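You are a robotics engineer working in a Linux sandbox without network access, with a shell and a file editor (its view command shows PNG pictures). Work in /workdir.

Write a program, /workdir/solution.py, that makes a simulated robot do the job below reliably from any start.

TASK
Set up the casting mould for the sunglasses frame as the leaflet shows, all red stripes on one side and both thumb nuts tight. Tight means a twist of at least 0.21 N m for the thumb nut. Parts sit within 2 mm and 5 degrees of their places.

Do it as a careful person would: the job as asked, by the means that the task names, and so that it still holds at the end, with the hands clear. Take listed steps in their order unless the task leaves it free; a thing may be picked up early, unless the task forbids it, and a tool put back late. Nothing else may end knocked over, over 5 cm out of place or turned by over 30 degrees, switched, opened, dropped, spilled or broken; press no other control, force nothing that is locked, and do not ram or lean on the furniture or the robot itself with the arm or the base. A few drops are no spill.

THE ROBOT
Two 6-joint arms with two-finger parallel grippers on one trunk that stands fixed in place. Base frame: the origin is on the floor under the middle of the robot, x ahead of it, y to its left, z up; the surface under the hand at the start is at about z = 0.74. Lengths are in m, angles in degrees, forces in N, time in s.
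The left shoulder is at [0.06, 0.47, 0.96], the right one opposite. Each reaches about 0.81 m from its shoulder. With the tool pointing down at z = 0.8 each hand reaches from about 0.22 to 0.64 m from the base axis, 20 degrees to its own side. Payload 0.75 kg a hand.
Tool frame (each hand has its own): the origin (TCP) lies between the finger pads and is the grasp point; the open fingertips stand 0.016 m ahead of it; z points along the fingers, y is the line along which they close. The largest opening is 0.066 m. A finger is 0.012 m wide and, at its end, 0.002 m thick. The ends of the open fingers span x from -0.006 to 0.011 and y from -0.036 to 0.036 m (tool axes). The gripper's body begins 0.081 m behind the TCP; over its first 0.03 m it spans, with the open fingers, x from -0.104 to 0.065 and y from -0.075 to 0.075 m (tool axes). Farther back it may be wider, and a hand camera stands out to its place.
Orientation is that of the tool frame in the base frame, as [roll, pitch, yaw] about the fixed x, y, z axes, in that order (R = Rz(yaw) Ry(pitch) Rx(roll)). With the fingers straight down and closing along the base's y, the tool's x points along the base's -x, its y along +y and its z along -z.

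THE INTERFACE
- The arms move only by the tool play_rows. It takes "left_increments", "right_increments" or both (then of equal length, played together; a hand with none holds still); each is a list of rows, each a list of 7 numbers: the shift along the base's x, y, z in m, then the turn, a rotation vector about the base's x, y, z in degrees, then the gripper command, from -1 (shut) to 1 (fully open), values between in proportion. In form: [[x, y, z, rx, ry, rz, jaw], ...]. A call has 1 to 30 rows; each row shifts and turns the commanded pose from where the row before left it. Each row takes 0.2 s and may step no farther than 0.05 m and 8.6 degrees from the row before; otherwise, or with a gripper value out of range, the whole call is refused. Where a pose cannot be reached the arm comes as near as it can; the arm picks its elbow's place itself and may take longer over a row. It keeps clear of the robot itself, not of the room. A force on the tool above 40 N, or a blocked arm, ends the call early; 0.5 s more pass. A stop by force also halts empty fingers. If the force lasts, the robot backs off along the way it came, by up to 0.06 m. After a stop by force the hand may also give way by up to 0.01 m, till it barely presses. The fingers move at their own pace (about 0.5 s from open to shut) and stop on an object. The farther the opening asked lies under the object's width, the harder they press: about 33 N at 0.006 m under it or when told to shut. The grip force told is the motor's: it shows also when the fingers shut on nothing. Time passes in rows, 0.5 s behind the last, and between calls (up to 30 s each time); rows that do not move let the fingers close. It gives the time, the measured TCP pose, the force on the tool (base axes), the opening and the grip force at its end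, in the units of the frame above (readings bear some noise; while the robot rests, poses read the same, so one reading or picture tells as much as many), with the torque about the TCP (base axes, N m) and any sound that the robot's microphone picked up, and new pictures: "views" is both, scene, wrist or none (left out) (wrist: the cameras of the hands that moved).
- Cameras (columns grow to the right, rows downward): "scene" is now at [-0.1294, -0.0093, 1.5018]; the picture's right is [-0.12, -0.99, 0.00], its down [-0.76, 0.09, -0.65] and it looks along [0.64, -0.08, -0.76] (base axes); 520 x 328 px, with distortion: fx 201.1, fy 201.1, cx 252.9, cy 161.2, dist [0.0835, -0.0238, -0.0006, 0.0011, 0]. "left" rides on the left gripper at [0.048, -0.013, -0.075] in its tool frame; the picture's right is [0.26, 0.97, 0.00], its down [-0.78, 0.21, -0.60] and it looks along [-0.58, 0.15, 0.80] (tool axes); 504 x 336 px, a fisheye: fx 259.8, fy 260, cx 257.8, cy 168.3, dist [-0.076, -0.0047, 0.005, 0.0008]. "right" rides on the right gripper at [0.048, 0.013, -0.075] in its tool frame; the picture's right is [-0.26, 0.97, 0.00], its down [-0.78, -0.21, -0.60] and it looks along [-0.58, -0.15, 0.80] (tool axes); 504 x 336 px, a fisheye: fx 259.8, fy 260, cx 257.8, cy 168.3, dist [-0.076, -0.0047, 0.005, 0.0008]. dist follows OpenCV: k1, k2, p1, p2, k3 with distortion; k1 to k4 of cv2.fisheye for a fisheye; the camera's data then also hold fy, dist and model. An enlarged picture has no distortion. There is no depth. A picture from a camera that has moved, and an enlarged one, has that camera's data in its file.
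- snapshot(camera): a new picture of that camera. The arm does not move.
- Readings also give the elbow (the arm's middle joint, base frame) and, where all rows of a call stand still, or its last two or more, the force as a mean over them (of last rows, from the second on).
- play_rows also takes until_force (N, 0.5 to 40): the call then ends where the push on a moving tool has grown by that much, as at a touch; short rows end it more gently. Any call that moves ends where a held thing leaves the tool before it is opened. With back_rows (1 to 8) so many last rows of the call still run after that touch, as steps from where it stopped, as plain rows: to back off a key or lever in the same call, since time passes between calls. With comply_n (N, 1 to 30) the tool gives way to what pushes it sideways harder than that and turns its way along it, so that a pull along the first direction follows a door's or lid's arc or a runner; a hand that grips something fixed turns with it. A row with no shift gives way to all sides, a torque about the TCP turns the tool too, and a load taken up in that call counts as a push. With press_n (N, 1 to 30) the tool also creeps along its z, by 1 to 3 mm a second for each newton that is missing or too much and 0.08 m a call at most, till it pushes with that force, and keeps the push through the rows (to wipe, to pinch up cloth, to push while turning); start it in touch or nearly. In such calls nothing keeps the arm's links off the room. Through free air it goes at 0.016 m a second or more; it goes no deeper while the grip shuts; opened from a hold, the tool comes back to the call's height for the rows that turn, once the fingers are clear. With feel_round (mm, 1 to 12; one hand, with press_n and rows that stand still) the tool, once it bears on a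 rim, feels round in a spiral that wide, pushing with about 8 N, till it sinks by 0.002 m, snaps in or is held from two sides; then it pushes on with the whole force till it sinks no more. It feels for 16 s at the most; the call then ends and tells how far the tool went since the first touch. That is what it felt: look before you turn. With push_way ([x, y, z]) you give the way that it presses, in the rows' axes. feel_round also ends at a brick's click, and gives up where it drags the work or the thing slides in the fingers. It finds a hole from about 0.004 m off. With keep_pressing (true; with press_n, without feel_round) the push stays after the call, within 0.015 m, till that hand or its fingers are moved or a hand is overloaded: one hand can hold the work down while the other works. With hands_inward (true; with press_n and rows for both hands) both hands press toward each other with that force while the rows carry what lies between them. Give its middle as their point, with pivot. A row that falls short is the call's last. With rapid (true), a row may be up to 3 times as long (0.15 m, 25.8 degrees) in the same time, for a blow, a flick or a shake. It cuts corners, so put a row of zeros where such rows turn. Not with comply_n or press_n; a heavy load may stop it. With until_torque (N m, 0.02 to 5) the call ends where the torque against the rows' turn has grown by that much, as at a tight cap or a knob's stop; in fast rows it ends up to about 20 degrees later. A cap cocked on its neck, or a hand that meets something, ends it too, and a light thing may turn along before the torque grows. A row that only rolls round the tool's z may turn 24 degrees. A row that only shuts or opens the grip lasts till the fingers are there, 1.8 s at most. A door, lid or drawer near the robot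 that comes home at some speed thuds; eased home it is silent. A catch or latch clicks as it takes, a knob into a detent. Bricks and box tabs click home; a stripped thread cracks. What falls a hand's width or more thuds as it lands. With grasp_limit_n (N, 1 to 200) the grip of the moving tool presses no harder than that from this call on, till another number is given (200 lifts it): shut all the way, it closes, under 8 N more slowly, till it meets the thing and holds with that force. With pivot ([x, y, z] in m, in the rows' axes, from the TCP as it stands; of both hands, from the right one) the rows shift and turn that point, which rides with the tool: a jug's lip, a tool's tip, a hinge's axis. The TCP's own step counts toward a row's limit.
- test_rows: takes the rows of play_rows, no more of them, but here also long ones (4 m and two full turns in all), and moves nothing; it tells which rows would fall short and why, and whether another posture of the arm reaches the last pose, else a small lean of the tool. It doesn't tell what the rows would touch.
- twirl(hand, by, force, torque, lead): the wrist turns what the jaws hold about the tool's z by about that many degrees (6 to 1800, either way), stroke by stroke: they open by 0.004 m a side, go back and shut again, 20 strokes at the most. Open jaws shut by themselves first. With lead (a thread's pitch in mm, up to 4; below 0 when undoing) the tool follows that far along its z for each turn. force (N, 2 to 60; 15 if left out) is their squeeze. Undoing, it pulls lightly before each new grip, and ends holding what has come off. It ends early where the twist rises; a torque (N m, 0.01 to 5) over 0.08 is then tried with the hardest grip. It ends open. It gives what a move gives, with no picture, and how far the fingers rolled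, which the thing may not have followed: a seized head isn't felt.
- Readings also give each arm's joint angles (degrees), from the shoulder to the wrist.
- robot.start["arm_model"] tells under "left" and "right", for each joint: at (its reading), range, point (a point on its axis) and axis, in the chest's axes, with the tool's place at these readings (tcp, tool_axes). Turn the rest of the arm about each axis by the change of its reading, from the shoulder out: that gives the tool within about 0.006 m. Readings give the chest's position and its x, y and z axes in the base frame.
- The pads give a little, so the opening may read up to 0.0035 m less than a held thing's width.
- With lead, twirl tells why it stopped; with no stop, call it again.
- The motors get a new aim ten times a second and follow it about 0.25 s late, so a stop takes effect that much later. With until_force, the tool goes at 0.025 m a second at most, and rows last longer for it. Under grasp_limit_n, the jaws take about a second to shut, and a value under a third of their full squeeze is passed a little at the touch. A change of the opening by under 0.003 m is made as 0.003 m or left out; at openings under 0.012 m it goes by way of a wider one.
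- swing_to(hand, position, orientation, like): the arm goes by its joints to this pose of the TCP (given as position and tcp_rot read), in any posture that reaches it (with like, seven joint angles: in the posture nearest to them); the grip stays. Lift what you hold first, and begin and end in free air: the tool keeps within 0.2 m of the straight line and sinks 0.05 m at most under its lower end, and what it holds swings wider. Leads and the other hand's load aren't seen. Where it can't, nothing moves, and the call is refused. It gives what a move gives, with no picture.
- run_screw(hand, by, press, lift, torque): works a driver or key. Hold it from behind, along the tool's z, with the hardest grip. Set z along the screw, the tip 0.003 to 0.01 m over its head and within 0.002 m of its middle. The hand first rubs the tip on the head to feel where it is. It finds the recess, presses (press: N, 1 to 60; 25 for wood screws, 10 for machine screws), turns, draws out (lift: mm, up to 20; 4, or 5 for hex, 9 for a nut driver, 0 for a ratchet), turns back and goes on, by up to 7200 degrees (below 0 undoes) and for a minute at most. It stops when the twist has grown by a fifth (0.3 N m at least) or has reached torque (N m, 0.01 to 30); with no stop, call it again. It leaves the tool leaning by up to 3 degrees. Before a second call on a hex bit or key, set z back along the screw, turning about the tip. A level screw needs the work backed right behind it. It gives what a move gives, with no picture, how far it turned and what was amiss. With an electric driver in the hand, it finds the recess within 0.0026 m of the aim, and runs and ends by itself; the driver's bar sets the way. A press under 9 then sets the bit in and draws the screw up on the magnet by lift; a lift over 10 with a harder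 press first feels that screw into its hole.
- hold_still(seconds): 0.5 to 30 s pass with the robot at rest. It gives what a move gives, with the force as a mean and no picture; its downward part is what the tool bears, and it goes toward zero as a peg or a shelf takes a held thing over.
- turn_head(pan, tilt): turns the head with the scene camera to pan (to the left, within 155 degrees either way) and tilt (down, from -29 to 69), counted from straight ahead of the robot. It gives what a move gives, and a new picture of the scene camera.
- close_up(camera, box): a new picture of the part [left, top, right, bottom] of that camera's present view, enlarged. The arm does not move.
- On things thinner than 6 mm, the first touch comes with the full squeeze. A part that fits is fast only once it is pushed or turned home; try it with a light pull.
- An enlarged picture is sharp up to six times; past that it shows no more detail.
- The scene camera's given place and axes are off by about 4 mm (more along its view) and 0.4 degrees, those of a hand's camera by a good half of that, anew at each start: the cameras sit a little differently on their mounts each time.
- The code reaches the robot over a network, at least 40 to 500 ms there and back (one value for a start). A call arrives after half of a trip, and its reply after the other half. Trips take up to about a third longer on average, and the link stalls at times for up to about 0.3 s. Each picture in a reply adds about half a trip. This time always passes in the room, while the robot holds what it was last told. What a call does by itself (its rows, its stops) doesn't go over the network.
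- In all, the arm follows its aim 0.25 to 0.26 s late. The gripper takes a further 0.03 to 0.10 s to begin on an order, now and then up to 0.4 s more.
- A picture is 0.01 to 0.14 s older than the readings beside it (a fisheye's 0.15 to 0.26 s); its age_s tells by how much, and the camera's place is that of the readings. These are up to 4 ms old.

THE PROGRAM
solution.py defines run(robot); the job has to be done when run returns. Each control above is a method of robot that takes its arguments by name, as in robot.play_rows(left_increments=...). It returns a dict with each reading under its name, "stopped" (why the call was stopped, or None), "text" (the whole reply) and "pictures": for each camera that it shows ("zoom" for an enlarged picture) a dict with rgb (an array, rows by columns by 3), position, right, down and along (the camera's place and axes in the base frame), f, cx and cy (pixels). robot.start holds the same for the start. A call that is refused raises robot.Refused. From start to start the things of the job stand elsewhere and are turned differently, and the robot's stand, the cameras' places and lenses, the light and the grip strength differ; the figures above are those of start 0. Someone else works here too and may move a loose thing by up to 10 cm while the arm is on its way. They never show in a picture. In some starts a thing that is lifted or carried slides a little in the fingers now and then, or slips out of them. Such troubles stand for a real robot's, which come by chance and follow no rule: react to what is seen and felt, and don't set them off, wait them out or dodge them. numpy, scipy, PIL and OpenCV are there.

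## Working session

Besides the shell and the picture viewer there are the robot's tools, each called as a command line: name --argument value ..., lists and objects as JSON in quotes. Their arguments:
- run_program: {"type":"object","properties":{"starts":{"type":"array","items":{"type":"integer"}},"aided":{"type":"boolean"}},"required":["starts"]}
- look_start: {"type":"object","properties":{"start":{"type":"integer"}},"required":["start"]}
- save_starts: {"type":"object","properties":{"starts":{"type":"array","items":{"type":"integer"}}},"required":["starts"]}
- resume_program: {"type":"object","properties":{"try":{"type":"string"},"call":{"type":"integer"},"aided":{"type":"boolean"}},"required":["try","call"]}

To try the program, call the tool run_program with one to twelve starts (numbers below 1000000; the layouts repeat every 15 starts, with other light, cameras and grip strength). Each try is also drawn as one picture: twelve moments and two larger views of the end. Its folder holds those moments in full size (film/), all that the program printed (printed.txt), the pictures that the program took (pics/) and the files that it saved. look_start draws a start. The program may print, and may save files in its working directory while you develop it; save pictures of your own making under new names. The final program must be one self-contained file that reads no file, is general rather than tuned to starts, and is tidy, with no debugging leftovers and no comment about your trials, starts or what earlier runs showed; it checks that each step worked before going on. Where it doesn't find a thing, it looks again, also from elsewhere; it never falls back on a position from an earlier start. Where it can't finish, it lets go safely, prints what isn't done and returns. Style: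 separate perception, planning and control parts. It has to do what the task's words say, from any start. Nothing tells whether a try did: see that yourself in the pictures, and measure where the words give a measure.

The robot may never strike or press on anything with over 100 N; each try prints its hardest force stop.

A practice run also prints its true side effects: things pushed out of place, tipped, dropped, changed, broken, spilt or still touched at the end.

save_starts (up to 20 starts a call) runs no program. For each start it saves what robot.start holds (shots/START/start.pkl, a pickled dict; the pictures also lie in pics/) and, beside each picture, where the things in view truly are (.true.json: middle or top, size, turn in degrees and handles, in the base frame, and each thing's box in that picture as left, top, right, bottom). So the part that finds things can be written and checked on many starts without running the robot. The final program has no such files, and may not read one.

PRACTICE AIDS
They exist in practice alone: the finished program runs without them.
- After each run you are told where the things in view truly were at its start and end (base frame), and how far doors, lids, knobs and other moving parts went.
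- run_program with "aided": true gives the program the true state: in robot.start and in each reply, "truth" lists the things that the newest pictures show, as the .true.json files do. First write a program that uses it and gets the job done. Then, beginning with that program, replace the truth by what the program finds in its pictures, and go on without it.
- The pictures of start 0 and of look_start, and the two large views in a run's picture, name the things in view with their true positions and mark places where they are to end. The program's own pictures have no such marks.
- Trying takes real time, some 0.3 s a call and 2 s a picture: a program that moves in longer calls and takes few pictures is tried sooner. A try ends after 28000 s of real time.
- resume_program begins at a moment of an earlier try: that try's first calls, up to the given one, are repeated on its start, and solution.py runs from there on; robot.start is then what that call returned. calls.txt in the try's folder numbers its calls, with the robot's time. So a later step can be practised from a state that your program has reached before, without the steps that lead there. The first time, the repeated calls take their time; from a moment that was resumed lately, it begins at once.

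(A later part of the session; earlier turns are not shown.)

```bash
cd /workdir && cat src/d_vision.py; cat dev/rec.py dev/st.py dev/nl.sh
```

```text
# ======================================================================================
# Perception
# ======================================================================================

class Picture:
    """One picture with its lens, its camera's pose and whatever of the hand stands in it."""

    def __init__(self, data, pose, blockers=()):
        self.data, self.pose, self.blockers = data, pose, list(blockers)
        self.rgb = cv2.GaussianBlur(data["rgb"].astype(np.float32), (0, 0), 0.7)
        self.size = np.array(self.rgb.shape[1::-1])
        self.focal = np.array([data["f"], data.get("fy", data["f"])])
        self.centre = np.array([data["cx"], data["cy"]])

    @property
    def eye(self):
        return self.pose[:3, 3]

    def tints(self):
        """Redness, blueness and brightness, as logarithms, and whether the red is burnt out."""
        logs, burnt = np.log(self.rgb + 8), np.clip((self.rgb[..., 0] - 244) / 8, 0, 1)
        return np.dstack([logs[..., 0] - logs[..., 1], logs[..., 2] - logs[..., 1], logs.mean(2), burnt])

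    def free_of(self, bodies):
        """One where none of the bodies stands in the picture, else zero."""
        free = np.ones(self.size[::-1], np.float32)
        for solid, pose in bodies:
            for piece in solid.pieces:
                corners = apply(pose, piece)
                depth = (corners - self.eye) @ self.pose[:3, 2] - 0.02
                ahead, behind = corners[depth > 0], corners[depth <= 0]
                share = depth[depth > 0, None, None] / (depth[depth > 0, None, None] - depth[depth <= 0, None])
                cut = (ahead[:, None] + share * (behind - ahead[:, None])).reshape(-1, 3)
                if len(ahead):
                    cv2.fillConvexPoly(free, cv2.convexHull(self.pixels(np.r_[ahead, cut]).astype(np.int32)), 0)
        return cv2.erode(free, np.ones((7, 7)))

    def grain(self):
        """The direction of the edges, as a doubled angle, weighted by how clear they are."""
        across, down = (cv2.Sobel(self.rgb, cv2.CV_32F, *order, scale=1 / 8) for order in ((1, 0), (0, 1)))
        doubled = np.dstack([(across ** 2 - down ** 2).sum(2), 2 * (across * down).sum(2)])
        return doubled / ((across ** 2 + down ** 2).sum(2, keepdims=True) + 25)

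    def pixels(self, points):
        local = (points - self.eye) @ self.pose[:3, :3]
        xy, z = local[..., :2], local[..., 2:]
        k = self.data.get("dist")
        if self.data.get("model") == "fisheye":
            r = np.linalg.norm(xy, axis=-1, keepdims=True) + 1e-12
            angle = np.minimum(np.arctan2(r, z), 1.5)
            xy = xy / r * angle * np.polyval([k[3], k[2], k[1], k[0], 1], angle ** 2)
        else:
            xy = xy / np.maximum(z, 1e-4)
            if k is not None:
                r2 = np.minimum((xy ** 2).sum(-1, keepdims=True), 3.0)
                xy = (xy * (np.polyval([k[4], k[1], k[0], 1], r2) + 2 * (xy @ [k[3], k[2]])[..., None])
                      + r2 * [k[3], k[2]])
        return self.centre + self.focal * xy

    def inside(self, pixels, border=3):
        return ((pixels > border) & (pixels < self.size - 1 - border)).all(-1)

    def blocked(self, points, others=()):
        """Which points are hidden by the hand or by other bodies."""
        hidden = np.zeros(len(points), bool)
        for bodies, margin in ((self.blockers, 1.2 * MM), (others, -0.25 * MM)):
            for solid, pose in bodies:
                back = inverse(pose)
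                hidden |= solid.hides(apply(back, points), apply(back, self.eye), margin)
        return hidden

    def sample(self, image, pixels):
        flat = pixels.reshape(-1, 2).astype(np.float32)
        padded = np.resize(flat, (len(flat) // 1024 + 1, 1024, 2))
        values = cv2.remap(image, padded, None, cv2.INTER_LINEAR, borderMode=cv2.BORDER_REPLICATE)
        return values.reshape(-1, *image.shape[2:])[:len(flat)].reshape(pixels.shape[:-1] + image.shape[2:])

    def edge_points(self, bodies, others=(), apart=0.0):
        """The bodies' edge points that show, with their pixels and their normals in the picture."""
        points, ways = [], []
        for k, (solid, pose) in enumerate(bodies):
            eye = apply(inverse(pose), self.eye)
            seen = solid.seen_edges(eye)
            pitch = solid.spacing * MM * self.focal[0] / np.linalg.norm(eye - solid.middle)
            seen = seen[::max(1, int(apart / pitch))]
            world = apply(pose, solid.points[seen])
            keep = np.flatnonzero(self.inside(self.pixels(world)))
            keep = keep[~self.blocked(world[keep], [*bodies[:k], *bodies[k + 1:], *others])]
            points.append(world[keep])
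            ways.append(solid.ways[seen[keep]] @ pose[:3, :3].T)
        points = np.concatenate(points)
        pixels = self.pixels(points)
        along = unit(self.pixels(points + 1e-4 * np.concatenate(ways)) - pixels)
        return points, pixels, along[:, ::-1] * [-1, 1]

    def steps_across(self, pixels, normals, reach):
        """The steps in colour along each normal: how far off each one lies and how strong it is."""
        ticks = np.arange(-reach - 2, reach + 3)
        lines = pixels[:, None] + ticks[:, None] * normals[:, None]
        aside = normals[:, None, ::-1] * [-1, 1]
        profile = self.sample(self.rgb, np.stack([lines - aside, lines, lines + aside])).mean(0)
        slope = np.linalg.norm(profile[:, 2:] - profile[:, :-2], axis=-1) / 2
        before, at, after = slope[:, :-2], slope[:, 1:-1], slope[:, 2:]
        peak = (at >= before) & (at > after) & (at > 1.5)
        offsets = ticks[2:-2] + 0.5 * (before - after) / np.minimum(before - 2 * at + after, -1e-6)
        return offsets * peak, np.minimum(at, 12) * peak


class Match:
    """How a body lies on the edges in pictures: the motion that brought it there and how well it fits."""

    def __init__(self, motion, information, support, count):
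        self.motion, self.information, self.support, self.count = motion, information, support, count


def align(pictures, bodies, anchor, spread, reaches, others=(), local=np.eye(4)):
    """The rigid motion of the bodies, from a first guess on, that lays their edges on those in the pictures.

    `spread` is how far they may be off, along and about the axes of `anchor`.
    `reaches` are the distances in pixels within which edges are sought, round by round.
    """
    prior = np.diag(1 / np.square(spread))
    for reach in reaches:
        now = anchor @ local
        moved = [(solid, now @ inverse(anchor) @ pose) for solid, pose in bodies]
        rows = []
        for picture in pictures:
            points, pixels, normals = picture.edge_points(moved, others, apart=max(3, reach / 2))
            if len(points):
                probes = picture.pixels(points[:, None] + 1e-5 * now[:3, :3].T) - pixels[:, None]
                slide = (probes * normals[:, None]).sum(-1) / 1e-5
                turn = np.cross(apply(inverse(now), points), slide)
                rows.append((np.c_[slide, turn], *picture.steps_across(pixels, normals, reach)))
        if not rows:
            return Match(np.eye(4), np.zeros((6, 6)), 0.0, 0)
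        jacobian, offsets, strengths = map(np.concatenate, zip(*rows))
        step = np.zeros(6)
        for sigma in np.geomspace(reach / 1.5, max(reach / 6, 0.7), 7):
            weights = strengths * np.exp(-0.5 * ((offsets - (jacobian @ step)[:, None]) / sigma) ** 2)
            total = weights.sum(1)
            targets, trust = (weights * offsets).sum(1) / (total + 1e-9), total / (total + 2)
            weighted = jacobian.T * trust / (4 * sigma ** 2)
            information = weighted @ jacobian
            step = np.linalg.solve(information + prior, weighted @ targets - prior @ to_twist(local))
        local = local @ from_twist(step)
    return Match(anchor @ local @ inverse(anchor), information, trust.mean(), len(trust))


def distinct(twists, merit, apart, count):
    """The best few twists that lie apart from each other."""
    chosen = []
    while len(chosen) < count and np.isfinite(merit).any():
        chosen.append(twists[merit.argmax()])
        merit = np.where((np.abs(twists - chosen[-1]) < apart).all(1), -np.inf, merit)
    return np.array(chosen)


def scan(picture, bodies, anchor, spread, others):
    """A few rough guesses at the bodies' motion, from a random search over the whole spread."""
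    points, pixels, normals = picture.edge_points(bodies, others, apart=5)
    if len(points) < 8:
        return []
    some = np.linspace(0, len(points) - 1, min(len(points), 160)).astype(int)
    points, doubled = apply(inverse(anchor), points[some]), normals[some] @ [1, 1j]
    doubled = np.c_[(doubled ** 2).real, (doubled ** 2).imag]
    levers = np.abs(picture.pixels(apply(anchor @ from_twist(np.diag(spread)), points)) - pixels[some]).mean((1, 2))
    chance = np.random.default_rng(0)
    twists, blur = chance.normal(size=(1500, 6)) * spread, max(levers.max() / 3, 1.5)
    while True:
        grain = picture.sample(cv2.GaussianBlur(picture.grain, (0, 0), blur), picture.pixels(apply(anchor @ from_twist(twists), points)))
        merit = (grain * doubled).sum(2).mean(1)
        step = spread * np.minimum(blur / (levers + 1e-9), 0.6)
        best = distinct(twists, merit * np.exp(-0.01 * ((twists / spread) ** 2).sum(1)), spread * 2 * blur / (levers + 1e-9), 6)
        if blur < 2.2:
            return list(from_twist(best[:4]))
        twists, blur = np.r_[best, np.repeat(best, 120, 0) + chance.normal(size=(120 * len(best), 6)) * step], blur / 2


def fit(pictures, bodies, anchor, spread, others=()):
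    """The best match of the bodies within the spread; the first picture guides the search."""
    guesses = [np.eye(4)] + scan(pictures[0], bodies, anchor, spread, others)
    matches = [align(pictures, bodies, anchor, spread, (9, 5, 3), others, guess) for guess in guesses]
    most = max(match.count for match in matches) + 1
    return max(matches, key=lambda match: match.support * (match.count / most) ** 0.3
               - 0.002 * np.sum((to_twist(inverse(anchor) @ match.motion @ anchor) / spread) ** 2))


class Sighting:
    """Where a fixed body was seen to lie in a camera's frame, and how sure that is."""

    def __init__(self, camera, joints, target, picture, anchor, match):
        self.camera, self.joints, self.target = camera, joints, target
        self.anchor = inverse(target.pose) @ anchor
        self.seen = inverse(picture.pose) @ match.motion @ anchor
        loose = np.diag([1 / 0.05 ** 2] * 3 + [1 / 0.3 ** 2] * 3)
        scatter = np.diag([(0.2 * MM) ** 2] * 3 + [(0.08 * DEG) ** 2] * 3)
        self.whiten = np.linalg.inv(np.linalg.cholesky(np.linalg.inv(match.information + loose) + scatter))


class Calibration:
    """Finds the errors of the joint readings and camera mounts, and the places of the fixed bodies."""

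    ARM_SPREAD = np.r_[np.array([1.2, 1.2, 1.2, 3, 3, 3]) * DEG, [0.6 * MM] * 3, [0.25 * DEG] * 3]
    HEAD_SPREAD = np.r_[[6 * MM] * 3, [0.5 * DEG] * 3]

    def __init__(self, models):
        self.models = models
        self.head_errors = np.zeros(6)
        self.sightings = []

    def camera_pose(self, camera, joints):
        """The true pose of a hand's camera at these joint readings, or of the head's at this given pose."""
        if camera == "scene":
            return joints @ from_twist(self.head_errors)
        return self.models[camera].true_pose(joints) @ self.models[camera].mount

    def misfit(self, sighting):
        expected = inverse(self.camera_pose(sighting.camera, sighting.joints)) @ sighting.target.pose
        return sighting.whiten @ to_twist(inverse(sighting.seen) @ expected @ sighting.anchor)

    def find_mount(self, picture, width):
        """Sets a hand's camera on its mount by where it sees the fingertips."""
        model = self.models[picture.camera]
        match = align([Picture(picture.data, model.given_mount)], hand_bodies(np.eye(4), width, None, FINGERTIP),
                      frame(None, PINCH), np.r_[[4 * MM] * 3, [0.05 * DEG] * 3], (16, 10, 6, 3))
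        return (inverse(match.motion) @ model.given_mount)[:3, 3]

    def sight(self, picture, targets, others, doubt):
        """Notes where the picture shows the fixed bodies; its camera may be off by the doubt."""
        picture.pose = self.camera_pose(picture.camera, picture.joints)
        bodies = [thing.body for thing in targets + others]
        picture.pose = inverse(fit([picture], bodies, picture.pose, np.repeat([0.15 * doubt, doubt], 3)).motion) @ picture.pose
        for target in targets:
            anchor = raised(target.pose, 13 * MM)
            match = align([picture], [target.body], anchor, np.repeat([5 * MM, DEG], 3), (4, 2),
                          [thing.body for thing in targets + others if thing is not target])
            if match.count > 40 and match.support > 0.5:
                self.sightings.append(Sighting(picture.camera, picture.joints, target, picture, anchor, match))

    def solve(self):
        targets = list(dict.fromkeys(sighting.target for sighting in self.sightings))
        spread = np.r_[self.ARM_SPREAD, self.ARM_SPREAD, self.HEAD_SPREAD]
        state = np.r_[self.models["right"].errors, self.models["left"].errors, self.head_errors,
                      [v for target in targets for v in (*target.pose[:2, 3], yaw_of(target.pose))]]
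        columns = {"right": range(12), "left": range(12, 24), "scene": range(24, 30)}

        def adopt(x):
            self.models["right"].errors, self.models["left"].errors = x[:12], x[12:24]
            self.head_errors = x[24:30]
            for target, (px, py, yaw) in zip(targets, x[30:].reshape(-1, 3)):
                target.pose = flat_frame(px, py, target.pose[2, 3], yaw)

        jacobians = np.zeros((len(self.sightings), 6, len(state)))
        for turn in range(6):
            adopt(state)
            misfits = np.array([self.misfit(sighting) for sighting in self.sightings])
            for column in range(len(state)) if turn in (0, 3) else ():
                adopt(state + 1e-6 * (np.arange(len(state)) == column))
                for k, sighting in enumerate(self.sightings):
                    if column in columns[sighting.camera] or (column - 30) // 3 == targets.index(sighting.target):
                        jacobians[k, :, column] = (self.misfit(sighting) - misfits[k]) / 1e-6
            trust = 1 / np.sqrt(1 + (misfits ** 2).sum(1) / 12) ** (0.5 if turn < 2 else 1)
            rows = np.vstack([np.concatenate(jacobians * trust[:, None, None]), np.eye(30, len(state)) / spread[:, None]])
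            wanted = -np.r_[(misfits * trust[:, None]).ravel(), state[:30] / spread]
            state = state + np.linalg.lstsq(rows, wanted, rcond=None)[0]
        adopt(state)


class Cameras:
    """Takes pictures and gives them their true camera poses."""

    def __init__(self, robot, hands, calibration):
        self.robot, self.hands, self.calibration = robot, hands, calibration
        self.latest = dict(robot.start["pictures"])

    def picture(self, camera, data, width=None):
        if camera == "scene":
            joints = camera_frame(data)
            blockers = [body for hand in self.hands.values() for body in hand_bodies(hand.pose, hand.width)]
        else:
            hand = self.hands[camera]
            joints = hand.model.joints_at(data)
            blockers = hand_bodies(hand.model.true_pose(joints), width or hand.width)
        picture = Picture(data, self.calibration.camera_pose(camera, joints), blockers)
        picture.camera, picture.joints = camera, joints
        return picture

    def wide(self, camera):
        self.latest[camera] = self.robot.snapshot(camera=camera)["pictures"][camera]
        return self.picture(camera, self.latest[camera])

    def close(self, camera, points, border=6):
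        """An enlarged picture that holds these points."""
        if camera == "scene":
            pose = self.calibration.camera_pose(camera, camera_frame(self.latest[camera]))
        else:
            pose = self.calibration.camera_pose(camera, self.hands[camera].q)
        lens = Picture(self.latest[camera], pose)
        pixels = lens.pixels(np.atleast_2d(points)).clip(0, lens.size)
        shape = lens.size / lens.size[0] if camera == "scene" else np.ones(2)
        half = np.minimum(max(((np.ptp(pixels, axis=0) / 2 + border) / shape).max(), 36) * shape, lens.size / 2)
        middle = np.clip((pixels.min(0) + pixels.max(0)) / 2, half, lens.size - half)
        corners = [int(round(v)) for v in (*(middle - half), *(middle + half))]
        return self.picture(camera, self.robot.close_up(camera=camera, box=corners)["pictures"]["zoom"])
import pickle,time,traceback,numpy as np,cv2,os,sys
def packed(r):
    r=dict(r);r.pop('truth',None)
    if r.get('pictures'): r['pictures']={k:{**p,'rgb':cv2.imencode('.jpg',p['rgb'],[1,96,cv2.IMWRITE_JPEG_SAMPLING_FACTOR,cv2.IMWRITE_JPEG_SAMPLING_FACTOR_444])[1]} for k,p in r['pictures'].items()}
    return r
class Rec:
    """records every call of the robot"""
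    def __init__(s,robot):
        s._r=robot;s.start=robot.start;s.Refused=robot.Refused;s.tag='';s.t0=time.time();s.notes=open('notes.txt','w',buffering=1);s.now=robot.start.get('time',0)
        s.f=open('log.pk','wb');s.n=0;s.last=dict(name='start',tag='',r=packed(robot.start));s.truth=robot.start.get('truth');s.all_truth={}
    def note(s,*a): print('[%d|%.0f|%.0f|%.0f]'%(s.n,s.now,time.time()-s.t0,time.process_time()),*a,file=s.notes)
    def mark(s,**kw): s.last.update(kw)
    def show(s,name,im): cv2.imwrite('dbg_%04d_%s.jpg'%(s.n,name),im[...,::-1],[1,88])
    def flush(s): pickle.dump(s.last,s.f);s.f.flush()
    def __getattr__(s,name):
        def f(**kw):
            r=getattr(s._r,name)(**kw);s.now=r.get('time',s.now);s.flush();s.n+=1;s.truth=r.get('truth') or s.truth
            for t in r.get('truth') or (): s.all_truth[t['name'],tuple(t['centre'])]=t
            s.last=dict(name=name,tag=s.tag,kw=kw,r=packed(r),wall=time.time()-s.t0)
            if r.get('stopped'): s.note('STOPPED',name,r['stopped'])
            snd=[l for l in r['text'].split('\n') if 'sound' in l or 'heard' in l]
            if snd: s.note('SOUND',snd)
            return r
        return f
def guarded(robot,body):
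    np.set_printoptions(precision=2,suppress=True,linewidth=200);cv2.setNumThreads(1)
    r=Rec(robot);r.note(os.getcwd())
    try: body(r)
    except BaseException: r.note('FAIL',' < '.join('%s:%d'%(f.name,f.lineno) for f in traceback.extract_tb(sys.exc_info()[2])[:1:-1]),repr(sys.exc_info()[1]))
    finally: r.note('end');r.flush()
import sys,glob,numpy as np,types,cv2
sys.path.insert(0,'/workdir/dev')
np.set_printoptions(precision=2,suppress=True,linewidth=200)
G={'__name__':'lib'};exec(compile(open('/workdir/dev/lib.py').read(),'/workdir/dev/lib.py','exec'),G)
import harness
class R:
    class Refused(Exception): pass
def state(run,start,n=None):
    fs=sorted(glob.glob(f'/workdir/runs/{run:03d}_start{start}/state_*.pk'))
    f=fs[-1] if n is None else [x for x in fs if int(x[-7:-3])<=n][-1]
    return harness.loader(G,R(),f)
globals().update({k:v for k,v in G.items() if not k.startswith('__')})
#!/bin/bash
# nl.sh run start from to [pattern to drop]
awk -v a=$3 -v b=$4 'match($0,/^\[[0-9]+/){n=substr($0,2,RLENGTH-1)+0} n>=a&&n<=b' /workdir/runs/$(printf %03d $1)_start$2/notes.txt | grep -Ev "${5:-nudge|STATE| hold | take [a-z ]+ sup|  seat |  mould }" | sed -E 's/^\[([0-9]+)\|[0-9|]+\] */\1 /; s/ +/ /g; s/\[ /[/g; s/ \]/]/g' | cut -c1-${W:-170}
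```

```bash
cd /workdir && cat src/a_base.py
```

```text
"""Sets up the casting mould for the sunglasses frame, in the order of its leaflet.

The file has five parts: geometry and models, perception, planning, control and the job.
Poses are 4 x 4 matrices in the base frame, in metres. Shapes are drawn in millimetres.
"""
import functools
import itertools

import cv2
import numpy as np
from scipy import ndimage
from scipy.sparse.csgraph import dijkstra
from scipy.spatial import ConvexHull
from scipy.spatial.transform import Rotation

MM = 1e-3
DEG = np.pi / 180
TABLE = 0.74
UP = np.array([0.0, 0.0, 1.0])
SIDES = ("right", "left")
SHOULDER, ELBOW = 1, 2
OPEN = 0.066


class Trouble(Exception):
    """A step did not work as planned."""


# ======================================================================================
# Geometry and models
# ======================================================================================

def unit(v):
    return v / (np.linalg.norm(v, axis=-1, keepdims=True) + 1e-12)


def rot_x(a):
    c, s = np.cos(a), np.sin(a)
    return np.array([[1, 0, 0], [0, c, -s], [0, s, c]])


def rot_y(a):
    c, s = np.cos(a), np.sin(a)
    return np.array([[c, 0, s], [0, 1, 0], [-s, 0, c]])


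def rot_z(a):
    c, s = np.cos(a), np.sin(a)
    return np.array([[c, -s, 0], [s, c, 0], [0, 0, 1]])


def rotation(vector):
    return cv2.Rodrigues(np.asarray(vector, float))[0]


def rotation_vector(matrix):
    return Rotation.from_matrix(matrix).as_rotvec()


def frame(axes=None, place=(0, 0, 0)):
    pose = np.eye(4)
    if axes is not None:
        pose[:3, :3] = axes
    pose[:3, 3] = place
    return pose


def flat_frame(x, y, z, yaw):
    return frame(rot_z(yaw), (x, y, z))


def inverse(pose):
    return frame(pose[:3, :3].T, -pose[:3, :3].T @ pose[:3, 3])


def apply(pose, points):
    """Points carried by a pose, or by each of a stack of poses."""
    if pose.ndim > 2:
        return points @ pose[:, :3, :3].transpose(0, 2, 1) + pose[:, None, :3, 3]
    return points @ pose[:3, :3].T + pose[:3, 3]


def shifted(pose, shift):
    pose = pose.copy()
    pose[..., :3, 3] += shift
    return pose


def raised(pose, height):
    return shifted(pose, UP * height)


def from_twist(twist):
    """The pose, or stack of poses, for a shift and a rotation vector."""
    pose = np.tile(np.eye(4), twist.shape[:-1] + (1, 1))
    pose[..., :3, :3] = Rotation.from_rotvec(twist[..., 3:]).as_matrix() if twist.ndim > 1 else rotation(twist[3:])
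    pose[..., :3, 3] = twist[..., :3]
    return pose


def to_twist(pose):
    return np.r_[pose[:3, 3], rotation_vector(pose[:3, :3])]


def yaw_of(pose):
    return np.arctan2(pose[1, 0], pose[0, 0])


def wrapped(angle):
    return (angle + np.pi) % (2 * np.pi) - np.pi


def tool_axes(heading, lean, spin):
    """Fingers down, leaning their tips towards the heading, rolled about their own axis."""
    return rot_z(heading) @ rot_y(-lean) @ np.diag([-1.0, 1, -1]) @ rot_z(spin)


def between(start, goal, step):
    """Poses on the straight way from one to the other, the first left out."""
    shift, turn = goal[:3, 3] - start[:3, 3], rotation_vector(goal[:3, :3] @ start[:3, :3].T)
    count = int(max(np.linalg.norm(shift), 0.1 * np.linalg.norm(turn)) / step) + 1
    return [frame(rotation(turn * share) @ start[:3, :3], start[:3, 3] + shift * share)
            for share in np.linspace(0, 1, count + 1)[1:]]


def camera_frame(picture):
    u, _, v = np.linalg.svd(np.stack([picture["right"], picture["down"], picture["along"]], 1))
    return frame(u @ v, picture["position"])


class ArmModel:
    """Kinematics of one arm, with the errors of its joint readings and of its camera mount."""

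    UPPER, FORE, HAND = np.array([0.06, 0, 0.3]), 0.3, 0.2
    HAND_TO_TOOL = np.array([[0, 0, 1.0], [0, 1, 0], [-1, 0, 0]])
    LOW = np.array([-165, -95, 31, -165, 12, -166]) * DEG
    HIGH = np.array([165, 67, 168, 165, 119, 166]) * DEG

    def __init__(self, side, start):
        self.side = side
        self.shoulder = np.array([0.06, 0.47 if side == "left" else -0.47, 0.96])
        self.mirror = np.array([-1, 1, 1, -1, 1, -1]) if side == "left" else np.ones(6)
        tool = frame(np.array(start["arm_model"][side]["tool_axes"]).T, start[side + "_position"])
        tool[:3, :3] = rotation(rotation_vector(tool[:3, :3]))
        self.given_mount = inverse(tool) @ camera_frame(start["pictures"][side])
        self.seen_mount = self.given_mount
        self.errors = np.zeros(12)

    @property
    def mount(self):
        return self.seen_mount @ from_twist(self.errors[6:])

    def chain(self, q):
        """A point on each joint's axis, the axes, and the tool's pose."""
        upper = rot_z(q[0]) @ rot_y(q[1])
        elbow = self.shoulder + upper @ self.UPPER
        fore = upper @ rot_y(q[2] - np.pi / 2) @ rot_x(q[3])
        wrist = elbow + self.FORE * fore[:, 0]
        hand = fore @ rot_y(q[4]) @ rot_x(q[5])
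        points = np.array([self.shoulder, self.shoulder, elbow, wrist, wrist, wrist])
        axes = np.array([UP, upper[:, 1], upper[:, 1], fore[:, 0], fore[:, 1], hand[:, 0]])
        return points, axes, frame(hand @ self.HAND_TO_TOOL, wrist + self.HAND * hand[:, 0])

    def forward(self, q):
        return self.chain(q)[2]

    def backward(self, pose):
        """Joint angles for a pose or a stack of them; beyond its reach the arm is taken as stretched out."""
        x, y, z = np.moveaxis(pose[..., :3, 3] - self.HAND * pose[..., :3, 2] - self.shoulder, -1, 0)
        upper, bend = np.linalg.norm(self.UPPER), np.arctan2(self.UPPER[0], self.UPPER[2])
        span = np.clip(np.sqrt(x * x + y * y + z * z), 0.01, upper + self.FORE - 1e-9)
        at_shoulder = np.arccos((upper ** 2 + span ** 2 - self.FORE ** 2) / (2 * upper * span))
        at_elbow = np.arccos((upper ** 2 + self.FORE ** 2 - span ** 2) / (2 * upper * self.FORE))
        q0 = np.arctan2(y, x)
        q1 = np.pi / 2 - np.arctan2(z, np.hypot(x, y)) - at_shoulder - bend
        q2 = np.pi - at_elbow + bend
        c, s, level, drop = np.cos(q0), np.sin(q0), np.sin(q1 + q2), -np.cos(q1 + q2)
        fore = np.array([[c * level, s * level, -drop], [-s, c, 0 * c], [c * drop, s * drop, level]])
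        m = np.moveaxis(fore, (0, 1), (-2, -1)) @ pose[..., :3, :3] @ self.HAND_TO_TOOL.T
        return np.stack([q0, q1, q2, np.arctan2(m[..., 1, 0], -m[..., 2, 0]), np.arccos(np.clip(m[..., 0, 0], -1, 1)),
                         np.arctan2(m[..., 0, 1], m[..., 0, 2])], -1)

    def load(self, q):
        """The torque of the arm's own weight on each joint."""
        points, axes, tool = self.chain(q)
        shoulder, elbow, wrist = points[1:4]
        weights = ((7.7, shoulder + 0.68 * (elbow - shoulder)), (7.2, elbow + 0.63 * (wrist - elbow)),
                   (8.0, wrist + 0.105 * tool[:3, 2]))
        borne = np.array([[1, 1, 0, 0, 0, 0], [1, 1, 1, 0, 0, 0], [1, 1, 1, 1, 1, 1]])
        return sum(on * weight * (np.cross(UP, place - points) * axes).sum(1)
                   for on, (weight, place) in zip(borne, weights))

    def true_pose(self, q):
        return self.forward(q + self.errors[:6])

    def joints_for(self, pose):
        """The readings at which the tool truly has this pose."""
        return self.backward(pose) - self.errors[:6]

    def posture(self, goal, point, q, held):
        """Readings near q that bring a point of the tool to its goal with some joints held; the tool leans for it."""
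        free = ~np.isin(np.arange(6), held)
        weights = np.r_[1 / MM, 1 / MM, free[SHOULDER] / MM, np.array([0.1, 0.1, 0.3]) / DEG]
        for _ in range(4):
            points, axes, tool = self.chain(q + self.errors[:6])
            jacobian = np.r_[np.cross(axes, apply(tool, point) - points).T, axes.T] * free
            miss = np.r_[apply(goal, point) - apply(tool, point), rotation_vector(goal[:3, :3] @ tool[:3, :3].T)]
            q = q + np.linalg.lstsq(jacobian * weights[:, None], miss * weights, rcond=1e-6)[0]
        return q

    def leeway(self, q):
        """How far inside their limits the joints are."""
        return np.minimum(q - self.LOW, self.HIGH - q)

    def reaches(self, pose):
        return self.leeway(self.joints_for(pose)).min(-1) > 0

    def joints_at(self, picture):
        return self.backward(camera_frame(picture) @ inverse(self.given_mount))
```

```bash
cd /workdir && sed -n 1,204p src/e_survey.py
```

```text
class TableMap:
    """The scene picture laid flat on the table, with its tints counted from the table's own."""

    CELL, CORNER, CELLS = 2.5 * MM, np.array([0.15, -0.8]), (360, 600)

    def __init__(self, picture):
        self.picture = picture
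        self.places = self.CORNER + self.CELL * np.moveaxis(np.indices(self.CELLS), 0, -1)
        tints = self.tints_at(0, 0)
        middle = tints[(np.abs(self.places - [0.55, -0.05]) < [0.2, 0.42]).all(-1)]
        counts, *bins = np.histogram2d(middle[:, 0], middle[:, 1], 100, [(-0.6, 0.6)] * 2)
        peak = np.unravel_index(ndimage.gaussian_filter(counts, 1.5).argmax(), counts.shape)
        self.tint = np.median(middle[np.hypot(middle[:, 0] - bins[0][peak[0]], middle[:, 1] - bins[1][peak[1]]) < 0.04], axis=0)
        regions, _ = ndimage.label(ndimage.binary_opening(likeness(tints - self.tint, "table") > 0.3, iterations=2))
        self.bare = regions == np.bincount(regions[regions > 0]).argmax()
        self.top = self.covered_by(self.places[self.bare])

    def covered_by(self, points):
        """The cells within the points' convex hull."""
        cells = np.round((points[:, 1::-1] - self.CORNER[::-1]) / self.CELL).astype(np.int32)
        return cv2.fillConvexPoly(np.zeros(self.CELLS, np.uint8), cv2.convexHull(cells), 1) > 0

    def tints_at(self, height, white):
        points = np.dstack([self.places, np.full(self.CELLS, TABLE + height)])
        return self.picture.sample(self.picture.tints, self.picture.pixels(points)) - np.float32(white)

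    def rectangles(self, colour, height, size, count=1):
        """The poses on the table of the patches of this colour that are most like a rectangle of this size."""
        patch = likeness(self.tints_at(height, self.tint), colour) * self.top
        cells = np.round(np.array(size) / self.CELL).astype(int) | 1
        found, merits = [], []
        for yaw in np.arange(-180, -90 if size[0] == size[1] else 0, 2):
            turn = cv2.getRotationMatrix2D((300, 180), -yaw, 1) + [[0, 0, 50], [0, 0, 170]]
            turned = cv2.warpAffine(patch, turn, (700, 700))
            inner, outer = (cv2.boxFilter(turned, -1, (cells[::-1] + grow).tolist(), normalize=False) for grow in (0, 8))
            merit = inner / cells.prod() - (outer - inner) / ((cells + 8).prod() - cells.prod())
            for _ in range(count):
                _, best, _, spot = cv2.minMaxLoc(merit)
                cv2.circle(merit, spot, int(cells.min()), 0, -1)
                found.append([*(self.CORNER + self.CELL * (cv2.invertAffineTransform(turn) @ [*spot, 1])[::-1]), yaw * DEG])
                merits.append(best)
        merits = np.where(np.array(merits) > 0.12, merits, -np.inf)
        return [flat_frame(x, y, TABLE, yaw) for x, y, yaw in distinct(np.array(found), merits, [min(size), min(size), np.inf], count)]

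    def uprights(self, bolster, things):
        """The wall at the table's right edge and the leaflet that stands behind the bolster."""
        x, y = np.moveaxis(self.places - bolster[:2, 3], -1, 0)
        edge = self.places[self.top & (np.abs(x) < 0.1), 1].min()
        found = [Thing(Solid(20).prism(box(1400, 100, 0, 0, -50), 0, 700).finish(), flat_frame(0.3, edge, TABLE, 0), colours=COLOURS)]
        covered = ~self.bare & (x > 0.06) & (x < 0.36) & (np.abs(y) < 0.45)
        for thing in things:
            covered &= ~self.covered_by(apply(thing.pose, 1.1 * thing.solid.corners))
        regions, count = ndimage.label(ndimage.binary_opening(covered, np.ones((21, 21))))
        if count:
            foot = self.places[regions == np.bincount(regions[regions > 0]).argmax()] / MM
            foot = foot[ConvexHull(foot).vertices]
            found.append(Thing(Solid(20).loft([(foot, 0), (foot + [50, 0], 320)]).finish(), frame(None, UP * TABLE), colours=COLOURS))
        return found


def lay_flat(pictures, thing, others, white):
    """Refines a large thing's place, and tells its front from its back by its edges and its stripe."""
    options = []
    for turn in (0, np.pi)[:1 + (thing.solid.stripe is not None)]:
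        pose = thing.pose @ frame(rot_z(turn))
        match = fit(pictures, [(thing.solid, pose)], pose, np.r_[5 * MM, 5 * MM, 0.3 * MM, 0.05 * DEG, 0.05 * DEG, 1.5 * DEG], others)
        pose, merit = match.motion @ pose, match.support
        if thing.solid.stripe is not None:
            stripe = apply(pose, thing.solid.stripe + np.outer(np.linspace(-20, 20, 9), [MM, 0, 0]))
            merit += np.clip(pictures[0].sample(pictures[0].tints, pictures[0].pixels(stripe))[:, 0].mean() - white[0], 0.2, 0.6)
        options.append((merit, flat_frame(*pose[:2, 3], thing.pose[2, 3], yaw_of(pose))))
    thing.pose = max(options, key=lambda option: option[0])[1]


class Volume:
    """How much each cell of the space over a patch of the table looks like a colour, in the enlarged pictures of it."""

    CELL, LAYERS = 1.25 * MM, 64

    def __init__(self, pictures, whites, low, high, colour, known):
        self.corner, self.shape = np.r_[low, TABLE], np.r_[((high - low) / self.CELL).astype(int), self.LAYERS]
        alike = [thing.body for thing in known if colour in thing.colours or thing.solid.radius < 0.05]
        total = np.zeros((self.LAYERS, *self.shape[:2], 2), np.uint8)
        for picture in pictures:
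            free = picture.free_of(picture.blockers + alike) * (1 - 0.6 * picture.tints[..., 3])
            image = np.uint8(10 * np.dstack([free * likeness(picture.tints - whites[picture.camera], colour), free]) + 0.5)
            lens = np.r_[np.c_[np.diag(picture.focal), picture.centre], [UP]] @ inverse(picture.pose)[:3]
            for k, layer in enumerate(total):
                plane = np.c_[[0, self.CELL, 0, 0], [self.CELL, 0, 0, 0], [*(self.corner + UP * k * self.CELL), 1]]
                cv2.add(layer, cv2.warpPerspective(image, lens @ plane, layer.shape[1::-1], flags=cv2.WARP_INVERSE_MAP), layer)
        self.belief = np.dstack([layer[..., 0] / (layer[..., 1] + np.float32(8)) for layer in total])
        self.floor = np.full(self.shape[:2], TABLE)
        for thing in [thing for thing in known if thing.solid.radius > 0.11]:
            corners = apply(thing.pose, thing.solid.pieces[0])
            outline = cv2.convexHull(np.round((corners - self.corner)[:, 1::-1] / self.CELL).astype(np.int32))
            under = cv2.fillConvexPoly(np.zeros(self.shape[:2], np.uint8), outline, 1) > 0
            self.floor[under] = np.maximum(self.floor[under], corners[:, 2].max())

    def cells(self, points):
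        return tuple(np.moveaxis(((points - self.corner) / self.CELL + 0.5).astype(int).clip(0, self.shape - 1), -1, 0))

    def merit(self, kind, poses):
        """How well the part, at each pose, is filled with its colour and bounded by something else."""
        inner, outer = (self.belief[self.cells(apply(poses, points))].mean(1) for points in kind.probes)
        return inner - 0.6 * outer

    def peaks(self, kind, count):
        """The places where a part of this kind may be."""
        sizes = np.ptp(kind.probes[0], axis=0)
        width = max(int(sizes[:2].min() * 0.7 / self.CELL), 3)
        layers = np.ascontiguousarray(self.belief[..., 2::2])
        peak = cv2.blur(layers, (width, width)) - 0.6 * cv2.blur(layers, (3 * width, 3 * width))
        heights = TABLE + self.CELL * np.arange(2, self.LAYERS, 2) - self.floor[..., None]
        peak *= (heights > 1 * MM) & (heights < kind.height + 10 * MM)
        cells = np.argwhere((peak == peak.max(2, keepdims=True)) & (peak > 0.06))
        places = self.corner + (cells * [1, 1, 2] + [0, 0, 2]) * self.CELL
        return distinct(places, peak[tuple(cells.T)], [max(kind.solid.radius, 10 * MM)] * 2 + [1], count)

    def settled(self, kind, poses, lifts):
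        points = apply(poses, kind.solid.cloud[::len(kind.solid.cloud) // 70])
        floors = self.floor[self.cells(points)[:2]]
        return shifted(poses, UP * (lifts * (floors.min(1) > TABLE) - (points[..., 2] - floors).min(1))[:, None])

    def guesses(self, kind, place, chance):
        """Poses near a place that suit the colours, their merits, and whether they stand (0), lie (1) or lean (2)."""
        seeds = [(rot_z(yaw) @ rest[:3, :3], lift, min(k, 1)) for k, rest in enumerate(kind.rests)
                 for lift in (0, -7 * MM, 7 * MM)[:1 + 2 * (k == 0)]
                 for yaw in np.arange(0, 360, 360 if kind.round and abs(rest[2, 2]) > 0.99 else 30) * DEG]
        seeds += [(axes, 0, 2) for axes in Rotation.random(60, chance).as_matrix()]
        axes, lifts, sorts = map(np.array, zip(*seeds))
        centres, tries = np.tile(place, (len(seeds), 1)), 24
        for step in (1, 0.7, 0.5, 0.35, 0.25, 0.15, 0.1):
            jolts = chance.normal(size=(len(seeds), tries, 6)) * step * (np.arange(tries) > 0)[:, None]
            jolts[..., 3:5] *= (sorts == 2)[:, None, None]
            poses = from_twist((jolts * np.repeat([0.3 * kind.solid.radius, 0.2], 3)).reshape(-1, 6))
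            poses[:, :3, :3] = poses[:, :3, :3] @ np.repeat(axes, tries, 0)
            poses[:, :3, 3] += np.repeat(centres, tries, 0) - poses[:, :3, :3] @ kind.probes[0].mean(0)
            poses = self.settled(kind, poses, np.repeat(lifts, tries))
            merits = self.merit(kind, poses).reshape(-1, tries)
            best = poses[merits.argmax(1) + tries * np.arange(len(seeds))]
            axes, centres = best[:, :3, :3], apply(best, kind.probes[0].mean(0)[None])[:, 0]
        return best, merits.max(1), sorts


def apart(kind, pose, others):
    """How far a part at one pose is from being at each of the others, by its farthest point."""
    ends = kind.solid.middle + kind.solid.radius * np.r_[np.eye(3), -np.eye(3)][2::3 if kind.round else 1]
    alike = kind.alike[::ROUND] if kind.round else kind.alike
    return np.linalg.norm(apply(others, ends)[:, None] - apply(pose @ alike, ends), axis=-1).max(-1).min(-1)


def levelled(kind, pose):
    """The pose, set right if it is nearly one in which the part rests."""
    ups = np.einsum("aij,rj->ari", (pose @ kind.alike)[:, :3, :3], kind.rests[:, 2, :3]).reshape(-1, 3)
    up, middle = ups[ups[:, 2].argmax()], frame(None, apply(pose, kind.solid.middle))
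    return middle @ frame(rotation(np.cross(up, UP))) @ inverse(middle) @ pose if up[2] > np.cos(4 * DEG) else pose


def pick_out(kind, count, volume, pictures, known, chance):
    """Up to so many parts of one kind, those that the pictures show best."""

    def judged(pose, spread):
        middle = apply(pose, kind.solid.middle)
        views = [picture for picture in pictures if picture.inside(picture.pixels(middle)) and not picture.blocked(middle[None])[0]]
        near = [thing.body for thing in known if thing.solid.distance(apply(inverse(thing.pose), middle[None]), 0.04) < 0.04]
        match = align(views, [(kind.solid, pose)], frame(None, middle), np.array(spread) * np.repeat([MM, DEG], 3), (14, 8, 4, 2), near)
        pose = match.motion @ pose
        askew = np.arccos((pose @ kind.alike)[:, 2, 2].max().clip(-1, 1))
        return (match.support * match.count / (match.count + 20) * (len(views) > 1) + 0.5 * volume.merit(kind, pose[None])[0]
                - 0.02 * min(askew / (20 * DEG), 1) - 0.03 * (askew > 100 * DEG)), pose

    guesses = [volume.guesses(kind, place, chance) for place in volume.peaks(kind, count + (7 if kind.colour == "pale" else 4))]
    least = 0.45 * min(sorted((merits.max() for _, merits, _ in guesses), reverse=True)[:count], default=0)
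    options, found = [], []
    for poses, merits, sorts in guesses:
        merits[merits < max(least, merits.max() - 0.2)] = -np.inf
        for sort in [0] * 6 + [1] * 4 + [2] * (20 if kind.cap < kind.height else 5):
            best = np.where(sorts == sort, merits, -np.inf)
            if np.isfinite(best.max()):
                options.append(judged(poses[best.argmax()], [2, 2, 1, 2, 2, 10] if sort < 2 else [2, 2, 2, 8, 8, 8]))
                merits[apart(kind, poses[best.argmax()], poses) < 3 * MM] = -np.inf
    middle = frame(None, kind.solid.middle)
    while options and len(found) < count:
        pose = max(options, key=lambda option: option[0])[1]
        turns = [middle @ frame(np.diag(signs)) @ inverse(middle) for signs in ((1, 1, 1), (1, -1, -1), (-1, 1, -1), (-1, -1, 1))]
        score, pose = max((judged(pose @ turn, [2, 2, 2, 5, 5, 5]) for turn in turns), key=lambda option: option[0])
        thing = Thing(kind.solid, levelled(kind, pose), kind)
        thing.score = score
        found.append(thing)
        options = [option for option in options
                   if np.linalg.norm(apply(option[1], kind.solid.middle) - thing.middle) > min(1.2 * kind.solid.radius, 0.02)]
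    return [thing for thing in found if thing.score > 0.66]


def table_tint(pictures, table):
    """The table's tint as one camera sees it."""
    places = table.places[ndimage.binary_erosion(table.bare, iterations=6)][::7]
    points, tints = np.c_[places, np.full(len(places), TABLE)], []
    for picture in pictures:
        shown = points[picture.inside(picture.pixels(points))]
        tints.append(picture.sample(picture.tints, picture.pixels(shown[~picture.blocked(shown)])))
    return np.median(np.concatenate(tints), axis=0) * np.float32([1, 1, 1, 0])
```

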